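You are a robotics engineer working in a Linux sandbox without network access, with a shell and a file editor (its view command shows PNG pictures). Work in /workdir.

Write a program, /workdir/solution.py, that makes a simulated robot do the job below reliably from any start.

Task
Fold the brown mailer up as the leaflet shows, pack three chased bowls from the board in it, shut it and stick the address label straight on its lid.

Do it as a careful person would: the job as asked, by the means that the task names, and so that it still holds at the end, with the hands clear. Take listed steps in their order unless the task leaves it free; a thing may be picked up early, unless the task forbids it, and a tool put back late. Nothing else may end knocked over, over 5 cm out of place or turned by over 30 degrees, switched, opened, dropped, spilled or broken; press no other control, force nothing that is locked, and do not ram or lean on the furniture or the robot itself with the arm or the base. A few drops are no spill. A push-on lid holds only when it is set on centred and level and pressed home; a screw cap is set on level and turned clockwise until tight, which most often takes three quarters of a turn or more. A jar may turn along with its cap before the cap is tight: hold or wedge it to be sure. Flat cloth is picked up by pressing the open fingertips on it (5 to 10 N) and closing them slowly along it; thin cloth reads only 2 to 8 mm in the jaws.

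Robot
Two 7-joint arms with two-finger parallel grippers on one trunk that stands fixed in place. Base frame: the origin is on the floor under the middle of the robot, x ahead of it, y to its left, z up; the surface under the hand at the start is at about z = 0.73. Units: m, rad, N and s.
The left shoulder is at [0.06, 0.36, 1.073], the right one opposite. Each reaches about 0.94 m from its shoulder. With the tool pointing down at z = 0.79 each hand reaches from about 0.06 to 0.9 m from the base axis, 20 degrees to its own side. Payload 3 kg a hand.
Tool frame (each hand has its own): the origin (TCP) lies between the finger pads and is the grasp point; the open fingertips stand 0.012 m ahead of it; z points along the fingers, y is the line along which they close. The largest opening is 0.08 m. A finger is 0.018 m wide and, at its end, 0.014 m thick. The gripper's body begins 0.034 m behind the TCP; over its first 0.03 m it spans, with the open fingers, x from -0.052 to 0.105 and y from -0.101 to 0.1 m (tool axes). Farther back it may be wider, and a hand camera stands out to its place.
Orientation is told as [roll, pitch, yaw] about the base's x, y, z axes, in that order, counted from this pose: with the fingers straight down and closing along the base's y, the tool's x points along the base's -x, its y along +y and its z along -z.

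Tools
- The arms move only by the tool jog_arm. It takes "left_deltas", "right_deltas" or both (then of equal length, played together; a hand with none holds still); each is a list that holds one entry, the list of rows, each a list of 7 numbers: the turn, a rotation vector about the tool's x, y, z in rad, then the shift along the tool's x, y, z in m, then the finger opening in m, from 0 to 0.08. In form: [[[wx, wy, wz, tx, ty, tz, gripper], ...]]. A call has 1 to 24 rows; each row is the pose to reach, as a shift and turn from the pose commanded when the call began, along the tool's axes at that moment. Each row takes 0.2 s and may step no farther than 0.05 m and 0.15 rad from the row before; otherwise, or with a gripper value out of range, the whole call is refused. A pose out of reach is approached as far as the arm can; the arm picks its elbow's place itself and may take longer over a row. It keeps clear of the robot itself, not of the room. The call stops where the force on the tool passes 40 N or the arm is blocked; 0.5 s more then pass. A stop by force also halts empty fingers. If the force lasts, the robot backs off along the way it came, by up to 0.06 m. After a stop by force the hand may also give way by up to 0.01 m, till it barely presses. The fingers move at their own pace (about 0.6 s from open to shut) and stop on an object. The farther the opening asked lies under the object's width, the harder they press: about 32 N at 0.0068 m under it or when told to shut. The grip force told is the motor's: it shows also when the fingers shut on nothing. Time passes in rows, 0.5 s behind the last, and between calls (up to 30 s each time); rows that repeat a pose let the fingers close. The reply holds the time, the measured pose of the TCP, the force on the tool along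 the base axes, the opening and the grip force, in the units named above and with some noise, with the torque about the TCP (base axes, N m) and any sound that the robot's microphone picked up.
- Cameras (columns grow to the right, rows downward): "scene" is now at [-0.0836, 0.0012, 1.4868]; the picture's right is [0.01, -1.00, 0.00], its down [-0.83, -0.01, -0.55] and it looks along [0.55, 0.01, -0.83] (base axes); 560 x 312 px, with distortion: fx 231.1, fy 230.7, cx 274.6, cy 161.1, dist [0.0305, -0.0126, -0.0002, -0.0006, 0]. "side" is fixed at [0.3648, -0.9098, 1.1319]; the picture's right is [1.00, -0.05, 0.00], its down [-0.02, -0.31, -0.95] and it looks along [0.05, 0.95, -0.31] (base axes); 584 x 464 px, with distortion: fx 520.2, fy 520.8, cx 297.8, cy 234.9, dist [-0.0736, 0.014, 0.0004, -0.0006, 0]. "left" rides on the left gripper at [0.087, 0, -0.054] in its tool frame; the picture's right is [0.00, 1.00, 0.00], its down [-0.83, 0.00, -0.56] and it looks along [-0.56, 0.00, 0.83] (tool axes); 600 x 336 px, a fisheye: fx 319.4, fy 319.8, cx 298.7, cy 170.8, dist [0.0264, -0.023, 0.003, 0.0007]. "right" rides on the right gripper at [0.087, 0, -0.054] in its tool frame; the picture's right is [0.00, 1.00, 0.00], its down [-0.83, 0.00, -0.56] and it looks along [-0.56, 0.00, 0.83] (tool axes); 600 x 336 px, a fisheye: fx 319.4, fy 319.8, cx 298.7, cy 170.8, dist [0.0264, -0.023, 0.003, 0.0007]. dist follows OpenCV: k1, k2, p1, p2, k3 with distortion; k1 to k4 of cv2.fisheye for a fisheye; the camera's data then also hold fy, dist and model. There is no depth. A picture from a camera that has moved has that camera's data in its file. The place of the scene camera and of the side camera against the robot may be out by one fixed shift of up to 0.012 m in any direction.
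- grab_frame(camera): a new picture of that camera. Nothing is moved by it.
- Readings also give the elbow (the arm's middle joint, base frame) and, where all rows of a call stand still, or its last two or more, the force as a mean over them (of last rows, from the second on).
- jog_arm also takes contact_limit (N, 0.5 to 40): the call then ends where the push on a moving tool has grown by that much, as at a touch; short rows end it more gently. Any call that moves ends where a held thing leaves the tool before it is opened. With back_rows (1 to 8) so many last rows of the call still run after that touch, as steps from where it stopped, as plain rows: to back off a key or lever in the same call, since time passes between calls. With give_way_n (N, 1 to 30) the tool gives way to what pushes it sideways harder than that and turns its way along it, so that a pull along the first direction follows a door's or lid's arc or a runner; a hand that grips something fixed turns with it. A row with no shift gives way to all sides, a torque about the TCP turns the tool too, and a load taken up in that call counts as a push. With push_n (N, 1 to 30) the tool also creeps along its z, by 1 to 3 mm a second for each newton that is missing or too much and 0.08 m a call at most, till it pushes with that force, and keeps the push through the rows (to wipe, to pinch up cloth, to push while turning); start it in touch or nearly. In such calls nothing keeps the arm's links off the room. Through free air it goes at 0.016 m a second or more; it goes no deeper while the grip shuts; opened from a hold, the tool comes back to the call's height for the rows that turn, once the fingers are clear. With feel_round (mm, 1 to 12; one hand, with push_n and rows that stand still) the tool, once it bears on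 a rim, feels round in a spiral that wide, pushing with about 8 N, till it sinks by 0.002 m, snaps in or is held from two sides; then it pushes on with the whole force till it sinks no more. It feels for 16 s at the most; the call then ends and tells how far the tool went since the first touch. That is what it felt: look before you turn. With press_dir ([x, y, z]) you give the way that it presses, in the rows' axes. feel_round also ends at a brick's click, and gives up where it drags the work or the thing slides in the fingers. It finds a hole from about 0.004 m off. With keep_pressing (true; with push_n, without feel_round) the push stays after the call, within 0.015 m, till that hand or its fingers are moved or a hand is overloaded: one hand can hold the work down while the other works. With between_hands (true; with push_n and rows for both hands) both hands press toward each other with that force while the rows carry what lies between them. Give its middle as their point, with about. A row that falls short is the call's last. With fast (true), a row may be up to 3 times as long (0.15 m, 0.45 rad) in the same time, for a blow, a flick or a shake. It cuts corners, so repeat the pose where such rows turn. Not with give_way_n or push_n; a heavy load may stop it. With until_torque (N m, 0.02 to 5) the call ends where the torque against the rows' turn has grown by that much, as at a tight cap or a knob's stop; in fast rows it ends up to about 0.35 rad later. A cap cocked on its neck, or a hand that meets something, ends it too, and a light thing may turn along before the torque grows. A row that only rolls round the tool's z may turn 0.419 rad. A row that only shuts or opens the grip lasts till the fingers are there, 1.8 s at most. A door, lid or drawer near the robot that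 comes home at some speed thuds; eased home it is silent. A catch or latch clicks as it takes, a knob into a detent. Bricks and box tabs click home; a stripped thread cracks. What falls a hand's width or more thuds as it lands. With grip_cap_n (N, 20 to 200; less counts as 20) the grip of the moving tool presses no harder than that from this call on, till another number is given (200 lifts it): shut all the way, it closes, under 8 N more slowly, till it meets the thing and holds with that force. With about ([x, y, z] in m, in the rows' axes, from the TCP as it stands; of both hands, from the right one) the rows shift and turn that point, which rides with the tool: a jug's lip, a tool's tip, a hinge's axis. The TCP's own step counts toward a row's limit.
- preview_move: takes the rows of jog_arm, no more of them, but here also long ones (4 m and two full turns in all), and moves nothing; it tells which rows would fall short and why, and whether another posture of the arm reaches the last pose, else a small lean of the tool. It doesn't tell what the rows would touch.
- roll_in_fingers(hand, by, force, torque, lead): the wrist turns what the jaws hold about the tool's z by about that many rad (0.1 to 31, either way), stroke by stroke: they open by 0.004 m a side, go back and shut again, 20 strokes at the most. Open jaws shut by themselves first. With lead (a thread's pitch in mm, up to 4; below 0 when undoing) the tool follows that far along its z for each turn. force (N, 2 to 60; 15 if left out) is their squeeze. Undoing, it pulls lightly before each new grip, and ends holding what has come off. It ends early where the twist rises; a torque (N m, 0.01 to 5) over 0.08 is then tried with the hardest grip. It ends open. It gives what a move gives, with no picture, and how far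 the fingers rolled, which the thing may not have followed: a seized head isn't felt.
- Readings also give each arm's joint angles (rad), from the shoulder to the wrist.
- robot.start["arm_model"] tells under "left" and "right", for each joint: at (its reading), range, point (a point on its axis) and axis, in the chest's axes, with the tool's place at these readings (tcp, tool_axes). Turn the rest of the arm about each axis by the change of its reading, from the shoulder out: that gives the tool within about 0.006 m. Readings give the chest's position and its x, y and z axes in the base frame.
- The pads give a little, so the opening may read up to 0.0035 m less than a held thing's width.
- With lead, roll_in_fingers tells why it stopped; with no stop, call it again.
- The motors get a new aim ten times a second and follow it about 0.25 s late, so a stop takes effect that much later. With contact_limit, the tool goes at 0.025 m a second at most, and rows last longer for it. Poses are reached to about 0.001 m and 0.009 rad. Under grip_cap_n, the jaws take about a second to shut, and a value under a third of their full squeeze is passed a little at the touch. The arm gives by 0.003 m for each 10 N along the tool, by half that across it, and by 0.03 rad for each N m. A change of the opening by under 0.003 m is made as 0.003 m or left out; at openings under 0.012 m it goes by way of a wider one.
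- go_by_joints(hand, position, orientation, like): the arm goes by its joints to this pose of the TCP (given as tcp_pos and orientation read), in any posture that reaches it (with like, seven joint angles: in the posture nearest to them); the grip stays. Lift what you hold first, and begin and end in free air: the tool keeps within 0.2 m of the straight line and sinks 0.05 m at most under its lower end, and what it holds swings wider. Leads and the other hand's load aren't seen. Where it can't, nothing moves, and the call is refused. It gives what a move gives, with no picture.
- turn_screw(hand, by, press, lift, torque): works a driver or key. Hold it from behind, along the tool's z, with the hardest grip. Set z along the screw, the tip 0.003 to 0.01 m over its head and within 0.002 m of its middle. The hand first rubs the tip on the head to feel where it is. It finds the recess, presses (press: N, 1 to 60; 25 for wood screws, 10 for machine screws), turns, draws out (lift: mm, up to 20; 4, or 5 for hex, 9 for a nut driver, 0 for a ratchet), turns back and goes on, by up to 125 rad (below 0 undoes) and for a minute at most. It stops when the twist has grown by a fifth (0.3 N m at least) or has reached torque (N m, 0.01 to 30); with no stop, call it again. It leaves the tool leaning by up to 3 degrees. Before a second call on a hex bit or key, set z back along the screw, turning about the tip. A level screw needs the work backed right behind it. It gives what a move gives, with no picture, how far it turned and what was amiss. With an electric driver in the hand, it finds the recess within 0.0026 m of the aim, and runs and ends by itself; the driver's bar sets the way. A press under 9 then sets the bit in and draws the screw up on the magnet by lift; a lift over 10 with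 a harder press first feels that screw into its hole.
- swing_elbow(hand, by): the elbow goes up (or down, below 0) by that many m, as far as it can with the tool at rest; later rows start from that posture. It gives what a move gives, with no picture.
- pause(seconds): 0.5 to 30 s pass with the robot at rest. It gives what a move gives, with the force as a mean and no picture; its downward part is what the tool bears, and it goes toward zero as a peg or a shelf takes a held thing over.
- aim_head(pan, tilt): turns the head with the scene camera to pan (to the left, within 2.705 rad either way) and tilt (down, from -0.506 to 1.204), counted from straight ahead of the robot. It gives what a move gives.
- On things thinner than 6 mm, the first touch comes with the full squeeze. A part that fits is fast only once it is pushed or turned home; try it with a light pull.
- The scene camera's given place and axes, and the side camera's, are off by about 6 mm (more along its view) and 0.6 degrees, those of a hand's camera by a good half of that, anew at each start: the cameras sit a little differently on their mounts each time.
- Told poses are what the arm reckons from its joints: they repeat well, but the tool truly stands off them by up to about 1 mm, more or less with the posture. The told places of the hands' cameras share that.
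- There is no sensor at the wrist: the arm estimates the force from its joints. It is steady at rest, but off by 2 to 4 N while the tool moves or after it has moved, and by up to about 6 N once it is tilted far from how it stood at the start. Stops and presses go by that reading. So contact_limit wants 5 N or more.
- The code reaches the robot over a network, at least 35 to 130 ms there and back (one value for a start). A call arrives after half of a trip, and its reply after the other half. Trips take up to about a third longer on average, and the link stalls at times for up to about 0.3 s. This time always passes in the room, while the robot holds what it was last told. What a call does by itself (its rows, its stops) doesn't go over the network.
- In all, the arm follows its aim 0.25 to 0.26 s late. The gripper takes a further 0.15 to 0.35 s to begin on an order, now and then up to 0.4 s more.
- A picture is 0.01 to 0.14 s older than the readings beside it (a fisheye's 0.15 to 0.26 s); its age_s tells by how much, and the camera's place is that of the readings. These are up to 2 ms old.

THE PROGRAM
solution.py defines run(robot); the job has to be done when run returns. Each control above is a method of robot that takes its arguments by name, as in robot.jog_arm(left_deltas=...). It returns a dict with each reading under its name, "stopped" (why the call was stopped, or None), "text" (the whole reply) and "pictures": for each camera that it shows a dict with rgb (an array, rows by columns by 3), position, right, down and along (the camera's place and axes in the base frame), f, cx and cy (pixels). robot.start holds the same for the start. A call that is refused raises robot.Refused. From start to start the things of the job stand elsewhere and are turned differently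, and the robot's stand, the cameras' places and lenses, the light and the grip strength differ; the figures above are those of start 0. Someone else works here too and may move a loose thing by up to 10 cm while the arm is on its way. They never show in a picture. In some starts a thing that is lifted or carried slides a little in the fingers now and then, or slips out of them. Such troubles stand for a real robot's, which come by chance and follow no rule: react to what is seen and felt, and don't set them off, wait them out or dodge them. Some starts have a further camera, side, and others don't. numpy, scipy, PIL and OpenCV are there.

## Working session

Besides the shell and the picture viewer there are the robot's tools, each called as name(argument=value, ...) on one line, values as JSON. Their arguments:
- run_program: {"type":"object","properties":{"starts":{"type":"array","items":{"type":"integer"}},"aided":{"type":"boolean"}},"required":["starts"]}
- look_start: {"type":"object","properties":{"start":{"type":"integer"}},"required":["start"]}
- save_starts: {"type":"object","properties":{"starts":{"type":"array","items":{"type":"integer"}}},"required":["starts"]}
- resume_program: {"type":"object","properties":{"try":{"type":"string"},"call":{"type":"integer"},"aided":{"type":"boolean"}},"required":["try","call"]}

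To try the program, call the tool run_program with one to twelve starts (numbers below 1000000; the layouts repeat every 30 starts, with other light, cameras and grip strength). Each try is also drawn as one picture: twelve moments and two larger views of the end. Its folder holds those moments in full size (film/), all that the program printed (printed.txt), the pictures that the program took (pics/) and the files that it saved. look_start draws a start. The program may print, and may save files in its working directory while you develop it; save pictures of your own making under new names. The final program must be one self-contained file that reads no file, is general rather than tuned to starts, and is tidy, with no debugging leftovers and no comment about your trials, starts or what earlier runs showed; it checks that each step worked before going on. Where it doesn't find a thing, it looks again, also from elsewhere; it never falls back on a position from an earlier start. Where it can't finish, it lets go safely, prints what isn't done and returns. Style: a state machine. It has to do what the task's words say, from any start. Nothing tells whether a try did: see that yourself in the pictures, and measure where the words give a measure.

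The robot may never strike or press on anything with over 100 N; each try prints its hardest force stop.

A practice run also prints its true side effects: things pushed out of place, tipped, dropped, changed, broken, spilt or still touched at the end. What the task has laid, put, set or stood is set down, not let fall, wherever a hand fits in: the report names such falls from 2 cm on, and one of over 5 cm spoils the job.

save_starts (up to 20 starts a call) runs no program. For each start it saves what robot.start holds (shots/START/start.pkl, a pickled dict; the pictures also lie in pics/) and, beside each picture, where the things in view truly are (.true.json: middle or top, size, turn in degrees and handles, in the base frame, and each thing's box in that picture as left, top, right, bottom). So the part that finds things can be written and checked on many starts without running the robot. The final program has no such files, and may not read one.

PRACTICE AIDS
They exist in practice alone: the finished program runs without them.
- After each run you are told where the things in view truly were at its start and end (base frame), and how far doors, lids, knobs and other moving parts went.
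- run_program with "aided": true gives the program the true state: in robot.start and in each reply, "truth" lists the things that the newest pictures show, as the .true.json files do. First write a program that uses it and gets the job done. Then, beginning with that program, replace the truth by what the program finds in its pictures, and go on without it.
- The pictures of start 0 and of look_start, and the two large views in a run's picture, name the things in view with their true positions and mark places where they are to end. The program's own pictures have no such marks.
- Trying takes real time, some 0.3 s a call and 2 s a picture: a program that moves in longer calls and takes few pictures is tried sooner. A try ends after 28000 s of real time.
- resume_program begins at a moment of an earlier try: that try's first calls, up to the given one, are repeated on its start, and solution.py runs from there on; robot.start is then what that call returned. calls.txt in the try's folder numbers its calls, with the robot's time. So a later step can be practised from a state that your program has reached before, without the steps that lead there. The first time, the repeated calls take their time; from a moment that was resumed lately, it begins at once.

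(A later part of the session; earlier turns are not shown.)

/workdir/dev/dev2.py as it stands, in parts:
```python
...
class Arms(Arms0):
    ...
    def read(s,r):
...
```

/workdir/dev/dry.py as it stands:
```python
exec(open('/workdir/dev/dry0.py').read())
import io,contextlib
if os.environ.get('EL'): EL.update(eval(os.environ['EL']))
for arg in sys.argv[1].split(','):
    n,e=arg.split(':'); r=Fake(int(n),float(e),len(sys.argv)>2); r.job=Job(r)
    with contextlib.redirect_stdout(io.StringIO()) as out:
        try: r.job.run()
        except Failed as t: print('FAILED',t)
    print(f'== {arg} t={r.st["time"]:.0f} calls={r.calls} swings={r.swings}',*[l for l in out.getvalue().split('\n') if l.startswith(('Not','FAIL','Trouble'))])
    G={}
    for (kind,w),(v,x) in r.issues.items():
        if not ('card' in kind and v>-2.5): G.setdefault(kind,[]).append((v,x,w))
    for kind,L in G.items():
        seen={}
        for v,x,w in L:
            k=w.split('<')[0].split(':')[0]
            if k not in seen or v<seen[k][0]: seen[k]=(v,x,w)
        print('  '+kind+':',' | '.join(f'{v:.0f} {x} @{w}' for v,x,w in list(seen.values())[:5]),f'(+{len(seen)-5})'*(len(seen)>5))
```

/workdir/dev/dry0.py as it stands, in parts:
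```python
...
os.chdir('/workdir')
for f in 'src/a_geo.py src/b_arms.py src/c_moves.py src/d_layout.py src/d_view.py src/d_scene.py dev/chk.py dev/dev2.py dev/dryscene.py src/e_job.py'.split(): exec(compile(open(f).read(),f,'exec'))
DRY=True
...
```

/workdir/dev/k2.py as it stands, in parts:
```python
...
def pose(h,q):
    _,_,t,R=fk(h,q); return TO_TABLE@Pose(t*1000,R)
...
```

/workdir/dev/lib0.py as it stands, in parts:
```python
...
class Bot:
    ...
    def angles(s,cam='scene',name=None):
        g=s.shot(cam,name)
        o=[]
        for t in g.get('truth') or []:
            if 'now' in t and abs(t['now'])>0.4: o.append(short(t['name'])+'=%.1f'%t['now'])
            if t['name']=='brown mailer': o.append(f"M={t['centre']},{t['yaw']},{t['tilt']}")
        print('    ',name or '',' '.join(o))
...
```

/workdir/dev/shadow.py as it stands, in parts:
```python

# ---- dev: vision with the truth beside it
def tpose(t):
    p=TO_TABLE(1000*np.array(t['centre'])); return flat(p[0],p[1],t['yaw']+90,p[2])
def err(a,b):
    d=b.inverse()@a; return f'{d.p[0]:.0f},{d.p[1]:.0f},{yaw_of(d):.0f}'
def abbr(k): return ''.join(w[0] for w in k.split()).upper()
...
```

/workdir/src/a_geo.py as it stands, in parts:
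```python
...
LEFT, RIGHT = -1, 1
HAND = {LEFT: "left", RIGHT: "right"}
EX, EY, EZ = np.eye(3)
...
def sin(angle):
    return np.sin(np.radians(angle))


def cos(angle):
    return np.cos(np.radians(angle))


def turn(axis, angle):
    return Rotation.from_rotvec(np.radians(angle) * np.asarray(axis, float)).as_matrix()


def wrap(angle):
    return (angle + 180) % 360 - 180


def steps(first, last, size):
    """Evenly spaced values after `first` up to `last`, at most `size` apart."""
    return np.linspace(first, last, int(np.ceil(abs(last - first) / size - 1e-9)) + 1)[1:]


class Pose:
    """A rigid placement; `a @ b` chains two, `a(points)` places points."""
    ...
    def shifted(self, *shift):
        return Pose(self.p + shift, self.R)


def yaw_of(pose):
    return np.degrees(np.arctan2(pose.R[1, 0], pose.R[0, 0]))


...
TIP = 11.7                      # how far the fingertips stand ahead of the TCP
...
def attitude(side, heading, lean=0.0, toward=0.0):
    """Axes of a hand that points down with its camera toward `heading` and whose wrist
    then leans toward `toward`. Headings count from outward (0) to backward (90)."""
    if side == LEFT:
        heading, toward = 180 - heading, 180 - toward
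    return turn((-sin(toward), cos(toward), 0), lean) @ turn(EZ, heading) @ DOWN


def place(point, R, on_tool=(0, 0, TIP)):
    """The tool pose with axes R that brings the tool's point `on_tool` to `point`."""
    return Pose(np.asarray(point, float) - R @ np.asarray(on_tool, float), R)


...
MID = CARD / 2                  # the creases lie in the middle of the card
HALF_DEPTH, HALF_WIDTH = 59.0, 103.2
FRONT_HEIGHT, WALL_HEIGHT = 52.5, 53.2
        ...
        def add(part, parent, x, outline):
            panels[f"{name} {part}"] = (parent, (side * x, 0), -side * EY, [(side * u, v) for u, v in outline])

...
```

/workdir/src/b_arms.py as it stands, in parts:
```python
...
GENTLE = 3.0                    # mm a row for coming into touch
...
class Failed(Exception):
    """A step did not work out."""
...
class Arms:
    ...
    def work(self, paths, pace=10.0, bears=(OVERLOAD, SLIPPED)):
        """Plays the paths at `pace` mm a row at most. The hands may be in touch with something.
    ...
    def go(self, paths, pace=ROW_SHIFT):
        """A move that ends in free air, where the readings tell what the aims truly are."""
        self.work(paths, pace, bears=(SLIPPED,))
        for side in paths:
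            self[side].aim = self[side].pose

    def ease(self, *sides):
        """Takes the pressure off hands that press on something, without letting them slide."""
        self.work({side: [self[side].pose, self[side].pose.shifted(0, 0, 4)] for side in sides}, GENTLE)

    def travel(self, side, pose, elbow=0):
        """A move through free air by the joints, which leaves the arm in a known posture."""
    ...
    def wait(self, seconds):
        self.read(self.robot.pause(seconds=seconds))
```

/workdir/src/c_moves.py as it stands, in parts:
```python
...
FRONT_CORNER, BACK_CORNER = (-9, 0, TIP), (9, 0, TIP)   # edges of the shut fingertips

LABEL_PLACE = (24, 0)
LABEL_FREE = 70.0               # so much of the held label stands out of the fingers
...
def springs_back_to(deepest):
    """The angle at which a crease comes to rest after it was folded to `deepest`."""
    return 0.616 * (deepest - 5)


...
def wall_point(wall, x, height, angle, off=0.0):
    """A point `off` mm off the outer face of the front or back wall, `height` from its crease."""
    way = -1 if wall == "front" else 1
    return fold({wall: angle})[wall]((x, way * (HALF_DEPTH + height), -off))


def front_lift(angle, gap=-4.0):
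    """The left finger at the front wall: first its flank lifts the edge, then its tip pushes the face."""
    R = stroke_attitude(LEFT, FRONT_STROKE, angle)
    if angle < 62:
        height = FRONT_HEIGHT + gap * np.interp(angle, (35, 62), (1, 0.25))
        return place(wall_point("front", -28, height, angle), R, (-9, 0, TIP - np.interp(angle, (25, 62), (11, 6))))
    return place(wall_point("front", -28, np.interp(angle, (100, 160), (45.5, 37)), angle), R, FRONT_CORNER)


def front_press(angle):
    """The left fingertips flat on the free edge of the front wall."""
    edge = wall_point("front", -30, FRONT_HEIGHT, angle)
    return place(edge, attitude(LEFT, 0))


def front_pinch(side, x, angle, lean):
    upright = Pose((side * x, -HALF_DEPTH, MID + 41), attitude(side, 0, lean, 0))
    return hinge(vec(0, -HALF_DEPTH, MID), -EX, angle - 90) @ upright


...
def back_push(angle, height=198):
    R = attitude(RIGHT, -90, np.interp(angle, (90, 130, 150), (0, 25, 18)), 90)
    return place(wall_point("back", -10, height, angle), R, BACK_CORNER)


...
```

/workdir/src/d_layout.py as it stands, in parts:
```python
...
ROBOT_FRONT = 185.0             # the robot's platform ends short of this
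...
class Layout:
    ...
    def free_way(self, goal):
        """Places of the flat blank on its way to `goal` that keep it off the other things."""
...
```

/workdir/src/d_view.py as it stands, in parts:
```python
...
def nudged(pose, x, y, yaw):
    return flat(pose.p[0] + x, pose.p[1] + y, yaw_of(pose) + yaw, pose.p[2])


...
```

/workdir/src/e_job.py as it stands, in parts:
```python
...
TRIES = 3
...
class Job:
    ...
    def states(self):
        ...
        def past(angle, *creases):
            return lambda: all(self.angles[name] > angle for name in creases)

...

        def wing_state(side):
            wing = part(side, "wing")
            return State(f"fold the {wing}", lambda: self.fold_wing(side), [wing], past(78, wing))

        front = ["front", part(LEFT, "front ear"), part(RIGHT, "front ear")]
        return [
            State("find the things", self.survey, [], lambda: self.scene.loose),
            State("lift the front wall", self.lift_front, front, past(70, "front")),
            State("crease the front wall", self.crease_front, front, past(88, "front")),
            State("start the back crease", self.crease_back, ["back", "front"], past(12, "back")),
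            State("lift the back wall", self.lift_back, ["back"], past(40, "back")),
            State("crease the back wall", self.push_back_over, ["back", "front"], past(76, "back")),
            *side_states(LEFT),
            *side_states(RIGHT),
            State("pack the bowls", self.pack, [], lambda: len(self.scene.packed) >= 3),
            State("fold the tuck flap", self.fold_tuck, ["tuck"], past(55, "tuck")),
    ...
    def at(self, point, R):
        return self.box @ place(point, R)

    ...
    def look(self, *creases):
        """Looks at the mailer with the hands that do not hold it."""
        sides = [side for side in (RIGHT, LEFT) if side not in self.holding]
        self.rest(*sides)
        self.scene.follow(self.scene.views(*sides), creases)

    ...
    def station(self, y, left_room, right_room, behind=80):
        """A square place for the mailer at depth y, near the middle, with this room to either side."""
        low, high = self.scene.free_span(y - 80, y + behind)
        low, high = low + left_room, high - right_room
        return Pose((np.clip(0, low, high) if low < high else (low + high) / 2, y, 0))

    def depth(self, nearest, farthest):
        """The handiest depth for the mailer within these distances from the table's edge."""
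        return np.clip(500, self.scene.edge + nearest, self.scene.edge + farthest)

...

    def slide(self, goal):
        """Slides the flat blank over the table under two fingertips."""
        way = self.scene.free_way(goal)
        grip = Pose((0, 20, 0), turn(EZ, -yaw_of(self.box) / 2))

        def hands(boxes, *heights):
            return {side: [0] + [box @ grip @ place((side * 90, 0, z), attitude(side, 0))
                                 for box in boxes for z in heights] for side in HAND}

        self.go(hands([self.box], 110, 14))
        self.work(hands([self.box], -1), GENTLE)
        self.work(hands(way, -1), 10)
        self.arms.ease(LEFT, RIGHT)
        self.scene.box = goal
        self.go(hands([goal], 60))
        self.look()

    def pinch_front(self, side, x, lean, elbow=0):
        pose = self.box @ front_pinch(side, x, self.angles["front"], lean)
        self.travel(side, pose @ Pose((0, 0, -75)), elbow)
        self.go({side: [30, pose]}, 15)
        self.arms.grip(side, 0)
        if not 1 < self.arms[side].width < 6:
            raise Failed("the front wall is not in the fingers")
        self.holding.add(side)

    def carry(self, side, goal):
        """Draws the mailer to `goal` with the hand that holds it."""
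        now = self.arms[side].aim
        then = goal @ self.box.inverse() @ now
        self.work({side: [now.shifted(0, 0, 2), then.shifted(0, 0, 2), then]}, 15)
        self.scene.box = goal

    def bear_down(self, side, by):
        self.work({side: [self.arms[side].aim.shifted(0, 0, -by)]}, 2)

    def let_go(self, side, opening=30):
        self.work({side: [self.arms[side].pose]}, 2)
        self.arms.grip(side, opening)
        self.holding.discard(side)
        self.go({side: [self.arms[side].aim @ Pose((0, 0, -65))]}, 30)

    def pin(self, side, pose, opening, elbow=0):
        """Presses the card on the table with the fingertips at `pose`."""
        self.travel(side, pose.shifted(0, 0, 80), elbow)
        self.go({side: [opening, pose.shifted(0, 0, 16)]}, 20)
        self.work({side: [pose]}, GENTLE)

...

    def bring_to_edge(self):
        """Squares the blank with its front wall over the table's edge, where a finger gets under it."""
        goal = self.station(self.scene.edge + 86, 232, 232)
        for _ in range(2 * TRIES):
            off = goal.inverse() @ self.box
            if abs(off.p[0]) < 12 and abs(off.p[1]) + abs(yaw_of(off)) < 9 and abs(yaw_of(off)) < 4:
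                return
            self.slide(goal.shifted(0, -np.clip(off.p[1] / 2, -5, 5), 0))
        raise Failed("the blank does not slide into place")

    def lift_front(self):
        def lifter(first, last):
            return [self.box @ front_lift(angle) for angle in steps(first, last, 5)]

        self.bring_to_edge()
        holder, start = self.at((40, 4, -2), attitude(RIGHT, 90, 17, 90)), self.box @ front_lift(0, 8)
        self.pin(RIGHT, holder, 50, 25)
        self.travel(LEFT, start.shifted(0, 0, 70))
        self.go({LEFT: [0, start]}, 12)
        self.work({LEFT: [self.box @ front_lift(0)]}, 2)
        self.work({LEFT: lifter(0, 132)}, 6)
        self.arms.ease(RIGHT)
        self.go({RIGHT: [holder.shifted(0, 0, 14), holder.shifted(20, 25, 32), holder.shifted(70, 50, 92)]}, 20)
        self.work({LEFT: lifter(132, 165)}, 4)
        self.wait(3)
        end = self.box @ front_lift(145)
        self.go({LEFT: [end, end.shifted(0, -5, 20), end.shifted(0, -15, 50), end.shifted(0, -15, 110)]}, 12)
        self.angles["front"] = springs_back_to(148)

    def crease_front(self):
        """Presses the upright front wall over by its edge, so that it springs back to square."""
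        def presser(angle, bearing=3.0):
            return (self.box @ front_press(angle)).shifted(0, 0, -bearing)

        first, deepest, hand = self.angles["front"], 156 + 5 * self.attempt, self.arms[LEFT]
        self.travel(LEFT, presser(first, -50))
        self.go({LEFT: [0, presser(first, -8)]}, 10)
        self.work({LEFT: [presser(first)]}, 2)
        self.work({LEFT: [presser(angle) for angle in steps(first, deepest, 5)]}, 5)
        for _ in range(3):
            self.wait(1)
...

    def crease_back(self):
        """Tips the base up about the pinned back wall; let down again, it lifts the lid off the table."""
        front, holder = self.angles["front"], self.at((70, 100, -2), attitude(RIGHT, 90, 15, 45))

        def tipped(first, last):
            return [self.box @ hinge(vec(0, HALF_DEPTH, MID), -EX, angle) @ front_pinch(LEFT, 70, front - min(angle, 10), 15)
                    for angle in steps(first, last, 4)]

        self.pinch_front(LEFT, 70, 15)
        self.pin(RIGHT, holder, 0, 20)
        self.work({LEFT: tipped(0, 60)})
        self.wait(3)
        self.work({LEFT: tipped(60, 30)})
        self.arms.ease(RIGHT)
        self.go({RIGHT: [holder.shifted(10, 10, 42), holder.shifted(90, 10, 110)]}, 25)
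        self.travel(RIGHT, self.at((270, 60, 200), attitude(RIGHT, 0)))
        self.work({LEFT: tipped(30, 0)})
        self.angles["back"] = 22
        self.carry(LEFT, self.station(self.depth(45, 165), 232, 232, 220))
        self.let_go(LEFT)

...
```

```bash
cd /workdir; python3 - <<'E'
def sub(p,a,b):
    s=open(p).read(); assert s.count(a)==1,(p,a,s.count(a)); open(p,'w').write(s.replace(a,b))
def between(p,a,b,new):
    s=open(p).read(); i=s.index(a); j=s.index(b,i); open(p,'w').write(s[:i]+new+s[j:])
J='src/e_job.py'; M='src/c_moves.py'
sub(M,'edge = wall_point("front", -30, FRONT_HEIGHT, angle)','edge = wall_point("front", -72, FRONT_HEIGHT, angle)')
sub(M,'''def front_pinch(side, x, angle, lean):
    upright = Pose((side * x, -HALF_DEPTH, MID + 41), attitude(side, 0, lean, 0))''','''def front_pinch(side, x, angle, lean, height=41):
    upright = Pose((side * x, -HALF_DEPTH, MID + height), attitude(side, 0, lean, 0))''')
between(J,'    def slide(self, goal):','    def pinch_front(','''    def slide(self, goal):
        """Slides the flat blank over the table under two fingertips, which run a little ahead of it."""
        def hands(boxes, *heights):
            return {side: [0] + [box @ grip @ place((side * 78, 0, z), attitude(side, 0))
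                                 for box in boxes for z in heights] for side in HAND}

        def ahead(box):
            return nudged(box, *0.08 * (box.p - self.box.p)[:2], 0.08 * wrap(yaw_of(box) - yaw_of(self.box)))

        way = [ahead(box) for box in self.scene.free_way(goal)]
        grip = Pose((0, 15, 0), turn(EZ, -yaw_of(self.box) / 2))
        self.go(hands([self.box], 110, 14))
        self.work(hands([self.box], -1), GENTLE)
        self.work(hands(way, -1), 20)
        self.arms.ease(LEFT, RIGHT)
        self.scene.box = goal
        self.go(hands(way[-1:], 60))
        self.look()

''')
between(J,'    def bring_to_edge(self):','    def crease_back(self):','''    def bring_to_edge(self):
        """Squares the blank with its front wall over the table's edge, where a finger gets under it."""
        edge = self.scene.edge
        least, most = 13, np.clip(edge - ROBOT_FRONT - 5, 21, 35)
        goal = self.station(edge + HALF_DEPTH + FRONT_HEIGHT - (least + most) / 2, 232, 232)
        for _ in range(2 * TRIES):
            overhang = edge - self.box(wall_point("front", LIFTER_X, FRONT_HEIGHT, 0))[1]
            if least <= overhang <= most and abs(self.box.p[0] - goal.p[0]) < 15 and abs(yaw_of(self.box)) < 5:
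                return
            self.slide(goal)
        raise Failed("the blank does not slide into place")

    def lift_front(self):
        def lifter(first, last, size):
            return [self.box @ front_lift(angle) for angle in steps(first, last, size)]

        self.bring_to_edge()
        holder, start = self.at((40, 4, 0), attitude(RIGHT, 90, 17, 90)), self.box @ front_lift(0, 6)
        self.travel(LEFT, start.shifted(0, 0, 70))
        self.pin(RIGHT, holder, 50, 25)
        self.go({LEFT: [0, start]}, 12)
        self.work({LEFT: [self.box @ front_lift(0)]}, 2)
        self.work({LEFT: lifter(0, 60, 6) + lifter(60, 132, 9)}, 9)
        self.wait(1)
        self.work({LEFT: lifter(132, 70, 12)}, 12)
        self.arms.ease(RIGHT)
        self.go({LEFT: [self.arms[LEFT].aim.shifted(0, -5, 70)], RIGHT: [holder.shifted(20, 25, 80)]}, 20)
        self.angles["front"] = 66

    def stand_front_up(self):
        """Takes the slanting front wall between the right fingers, which set it upright as they close."""
        def astride(share):
            return self.box @ front_pinch(RIGHT, 78, 90, 0, 36).shifted(0, share * (rear + fore) / 2, 0)

        angle = self.angles["front"]
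        rear, fore = 16 - 24 * cos(angle) / sin(angle), -16 - FRONT_HEIGHT * cos(angle)
        self.travel(RIGHT, astride(1).shifted(0, 0, 70))
        self.go({RIGHT: [rear - fore, astride(1)]}, 15)
        self.work({RIGHT: [item for share in steps(1, 0, 0.2) for item in (12 + share * (rear - fore - 12), astride(share))]})
        self.close_on(RIGHT, "front wall")
        self.angles["front"] = 90

    def crease_front(self):
        """Leans the front wall over in the right hand; the left then presses it further by its edge,
        so that it springs back to square."""
        def presser(angle, bearing=4.0):
            return (self.box @ front_press(angle)).shifted(0, 0, -bearing)

        deepest, hand = 156 + 5 * self.attempt, self.arms[LEFT]
        self.stand_front_up()
        self.carry(RIGHT, self.station(self.depth(75, 165), 232, 232, 220))
        self.travel(LEFT, presser(114, -50))
        self.work({RIGHT: [self.box @ front_pinch(RIGHT, 78, angle, 0, 36) for angle in steps(90, 118, 4)]})
        self.go({LEFT: [0, presser(114, -10)]}, 10)
        self.work({LEFT: [presser(114, 6)]}, GENTLE)
        self.let_go(RIGHT)
        self.work({LEFT: [presser(angle) for angle in steps(114, deepest, 5)]}, 5)
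        for _ in range(3):
            self.wait(1)
            self.bear_down(LEFT, np.clip(hand.pose.p[2] - presser(deepest, 0).p[2], -3, 6))
        self.wait(3)
        self.work({LEFT: [presser(angle, 1) for angle in steps(deepest, 110, 6)]}, 6)
        self.go({LEFT: [presser(98, -10), presser(95, -50)]}, 12)
        self.angles["front"] = springs_back_to(deepest)

''')
sub(J,'''        self.arms.grip(side, 0)
        if not 1 < self.arms[side].width < 6:
            raise Failed("the front wall is not in the fingers")
        self.holding.add(side)
''','''        self.close_on(side, "front wall")

    def close_on(self, side, panel):
        self.arms.grip(side, 0)
        if not 1 < self.arms[side].width < 7:
            raise Failed(f"the {panel} is not in the fingers")
        self.holding.add(side)
''')
sub(J,'''        self.arms.grip(side, 0)
        if not 1 < self.arms[side].width < 6:
            raise Failed("the tuck flap is not in the fingers")
        self.holding.add(side)
''','''        self.close_on(side, "tuck flap")
''')
sub(J,'past(70, "front")','past(40, "front")')
s=open(M).read(); s=s.replace('wall_point("front", -28,','wall_point("front", LIFTER_X,').replace('LABEL_PLACE = (24, 0)','LIFTER_X = -28.0                # where along the front wall a finger gets under it\n\nLABEL_PLACE = (24, 0)'); open(M,'w').write(s)
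E
time python3 dev/dry.py 19:413,0:215,21:494 card
```

```text
== 19:413 t=778 calls=264 swings=102
  gap: 12 fork/fork @slide:11<bring_to_edge:9 | 16 l7/fork @crease_front:11 | 16 l7/fork @let_go:1<crease_front:13 
  limit left: 0 j6 @lift_front:12 
  card right: -7 right wing:body @lift_back:8 
== 0:215 t=822 calls=265 swings=119
  limit left: 0 j7 @lift_front:10 | 0 j4 @find_bowl:13<pack_bowl:9 | 0 j4 @pack_bowl:10<pack:6 
  sinks: -32 left @rest:2<look:3 
  bulge: -50 left @rest:2<look:3 
  elbow: -519  @rest:2<look:3 
  gap: -18 l7/fork @crease_front:10 | -18 l6b/fork @let_go:1<crease_front:13 | -1 l7/fork @bear_down:1<crease_front:17 | 3 l7/fork @rest:2<look:3 
  card right: -7 right wing:body @lift_back:8 
  REACH left: -15 [ 0.1 -0.   0.   3.  -0.   0.2  0.1] @find_bowl:13<pack_bowl:9 
== 21:494 t=784 calls=264 swings=102
  gap: 2 fork/fork @slide:11<bring_to_edge:9 | 16 l7/fork @pin:2<lift_front:7 | 12 fork/fork @crease_front:10 
  card right: -7 right wing:body @lift_back:8 
  REACH right: -100 [ 0.7  1.4 -0.1  0.2  0.4  2.1  0.8] @push_back_over:9 
  hands: -16 wrist/body2 @push_back_over:9 
real	0m50.900s
user	0m50.525s
sys	0m0.488s
```

```bash
cd /workdir; cat > dev/ed.py <<'E'
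def sub(p,a,b,n=1):
    s=open(p).read(); assert s.count(a)==n,(p,a,s.count(a)); open(p,'w').write(s.replace(a,b))
def between(p,a,b,new):
    s=open(p).read(); i=s.index(a); j=s.index(b,i); open(p,'w').write(s[:i]+new+s[j:])
G='src/a_geo.py'; A='src/b_arms.py'; M='src/c_moves.py'; L='src/d_layout.py'; V='src/d_view.py'; S='src/d_scene.py'; J='src/e_job.py'
E
python3 - <<'E'
exec(open('dev/ed.py').read())
sub(J,'place((side * 78, 0, z), attitude(side, 0))','place((side * 76, 0, z), attitude(side, 0, 6))')
sub(J,'''self.work(hands([self.box], -1), GENTLE)
        self.work(hands(way, -1), 20)''','''self.work(hands([self.box], 0), GENTLE)
        self.work(hands(way, 0), 20)''')
sub(J,'front_pinch(RIGHT, 78, 90, 0, 36)','front_pinch(RIGHT, 80, 90, 14, 37)')
sub(J,'front_pinch(RIGHT, 78, angle, 0, 36)','front_pinch(RIGHT, 80, angle, 14, 37)')
sub(M,'return place(edge, attitude(LEFT, 0))','return place(edge, attitude(LEFT, 0, 7), (9, 0, TIP))')
sub(M,'edge = wall_point("front", -72, FRONT_HEIGHT, angle)','edge = wall_point("front", -84, FRONT_HEIGHT, angle)')
sub(M,'''    R = attitude(RIGHT, -90, np.interp(angle, (90, 130, 150), (0, 25, 18)), 90)
    return place(wall_point("back", -10, height, angle), R, BACK_CORNER)''','''    R = attitude(RIGHT, -90, np.interp(angle, (55, 90, 130, 150), (-10, 0, 25, 18)), 90)
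    return place(wall_point("back", np.interp(angle, (55, 125), (50, -10)), height, angle), R, BACK_CORNER)''')
E
python3 dev/dry.py 19:413,0:215,21:494 card; sed -n 80,120p dev/dry0.py; cat dev/dev2.py
```

```text
== 19:413 t=778 calls=264 swings=102
  gap: 12 fork/fork @slide:11<bring_to_edge:9 | 10 fork/fork @crease_front:9 
  limit left: 0 j6 @lift_front:12 
  card right: -3 front:tip @let_go:4<crease_front:13 | -7 right wing:body @lift_back:8 
== 0:215 t=829 calls=265 swings=122
  gap: 11 fork/fork @slide:13<bring_to_edge:9 
  limit left: 0 j7 @lift_front:10 | 0 j4 @find_bowl:13<pack_bowl:9 | 0 j4 @pack_bowl:10<pack:6 
  sinks: -32 left @rest:2<look:3 
  bulge: -50 left @rest:2<look:3 
  elbow: -519  @rest:2<look:3 
  card right: -3 front:tip @let_go:4<crease_front:13 | -7 right wing:body @lift_back:8 
  REACH left: -15 [ 0.1 -0.   0.   3.  -0.   0.2  0.1] @find_bowl:13<pack_bowl:9 
== 21:494 t=783 calls=264 swings=102
  gap: 15 fork/fork @slide:12<bring_to_edge:9 | 16 l7/fork @pin:2<lift_front:7 
  card right: -3 front:tip @let_go:4<crease_front:13 | -7 right wing:body @lift_back:8 
            if p[2]<min(a[2],b[2])-0.02: s.issue('sinks',1000*(p[2]-min(a[2],b[2])),hand)
            s.check([hand])
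        s.st['time']+=2.5; return s.tell()
    def pause(s,seconds): s.st['time']+=seconds; return s.tell()
    def aim_head(s,**k): return s.tell()
    def grab_frame(s,camera): s.st['time']+=0.2; return {}

# ---- dev helpers
import pickle
np.set_printoptions(precision=1,suppress=True,linewidth=200)
def short(n): return ''.join(w[0] for w in n[13:].split()).upper() if 'lid'!=n[13:] else 'LID'
TN={'front wall':'front','back wall':'back','lid':'lid','tuck flap':'tuck'}
for _s in HAND.values():
    TN.update({f'{_s} front ear':f'{_s} front ear',f'{_s} back ear':f'{_s} back ear',f'{_s} outer wall':f'{_s} outer',f'{_s} wall top':f'{_s} top',f'{_s} inner wall':f'{_s} inner',f'{_s} lid wing':f'{_s} wing'})
PRESET={}; LOG=[]
def reach(side,T):
    d=T.inverse()((side*360,60,343))+(0,0,207); return np.hypot(np.hypot(d[0],d[1])-88,d[2])
START=[None]
def fk(h,q,S=None):
    S=S or START[0]
    m=S['arm_model'][h]; R=np.eye(3); t=np.array(S['chest position'],float); P=[];A=[]
    for p,a,q0,qq in zip(m['point'],m['axis'],m['at'],q):
        p=np.array(p);a=np.array(a)/np.linalg.norm(a); P.append(R@p+t); A.append(R@a)
        r=Rotation.from_rotvec(a*(qq-q0)).as_matrix(); t=t+R@(p-r@p); R=R@r
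    return np.array(P),np.array(A),R@np.array(m['tcp'])+t,R@np.array(m['tool_axes']).T
def caps(h,q):
    P,A,tcp,R=fk(h,q); W=P[5]; f=-A[4] if A[4]@(W-P[3])<0 else A[4]; n=A[5]*(-1 if h=='left' else 1); z=R[:,2]
    c7=tcp-0.207*z
    return {'fork':(W+.085*n,W+.085*n-.13*f,.043),'fore':(W-.26*f,W-.17*f+.03*n,.055),'l6':(W-.01*n,W+.04*n,.048),'l6b':(W,c7,.045),'l7':(c7-.04*z,c7+.09*z,.045),'elbow':(P[3]-.06*A[3],P[3]+.06*A[3],.06)}
def segd(a,b,c,d):
    s=np.linspace(0,1,12)[:,None]; p=a+s*(b-a); u=d-c; t=np.clip((p-c)@u/(u@u),0,1)[:,None]; return np.linalg.norm(p-c-t*u,axis=1).min()
def gap(ql,qr):
    L,R=caps('left',ql),caps('right',qr)
    return min((round(1000*(segd(a,b,c,d)-r-s)),i,j) for i,(a,b,r) in L.items() for j,(c,d,s) in R.items())
DRY=False
import sys
def where():
    f=sys._getframe(); o=[]
    while f:
        if isinstance(f.f_locals.get('self'),Job) and f.f_code.co_name not in('run','<lambda>','carry_out'): o.append(f'{f.f_code.co_name}:{f.f_lineno-f.f_code.co_firstlineno}'); job=f.f_locals['self']
        f=f.f_back
    return '<'.join(o[:2])
Arms0=Arms
class Arms(Arms0):
    def __init__(s,robot):
        START[0]=robot.start; s.reply=robot.start; super().__init__(robot)
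    def read(s,r):
        super().read(r); s.reply=r
        if DRY: return r
        LOG.append({**{k:v for k,v in r.items() if k not in ('pictures','truth')},'where':where(),'aim':{k:(s[k].aim.p,s[k].aim.R) for k in HAND}}); pickle.dump(LOG[-1],open('log.pkl','ab'))
        g=gap(r['left_joint angles'],r['right_joint angles'])
        if g[0]<15: print('   gap',g,f"t={r['time']:.0f}",where())
        for l in s.reply['text'].split('\n'):
            if l and not l.startswith(('time','left_','right_','chest','head','left joints allow','right joints allow','stops so far')): print('   !!',l[:130],f"t={r['time']:.0f}",where())
        return r
    def sh(s,tag,*sides):
        o=f'[{tag}] t={s.reply["time"]:.0f}'
        for k in sides:
            h=s[k]; o+=f' {h.name[0]} tip={h.pose((0,0,TIP))} e={h.pose.p-h.aim.p} F={h.force} w={h.width:.1f}'
        print(o)
```

```bash
cd /workdir; python3 - <<'E'
s=open('dev/shadow.py').read()
s=s.replace("# ---- dev: vision with the truth beside it\n","# ---- dev: vision with the truth beside it\n_print=print\ndef print(*a):\n    with open('out.txt','a') as f: _print(*a,file=f)\n")
open('dev/shadow.py','w').write(s)
E
dev/mk3
```

```text
(no output)
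```

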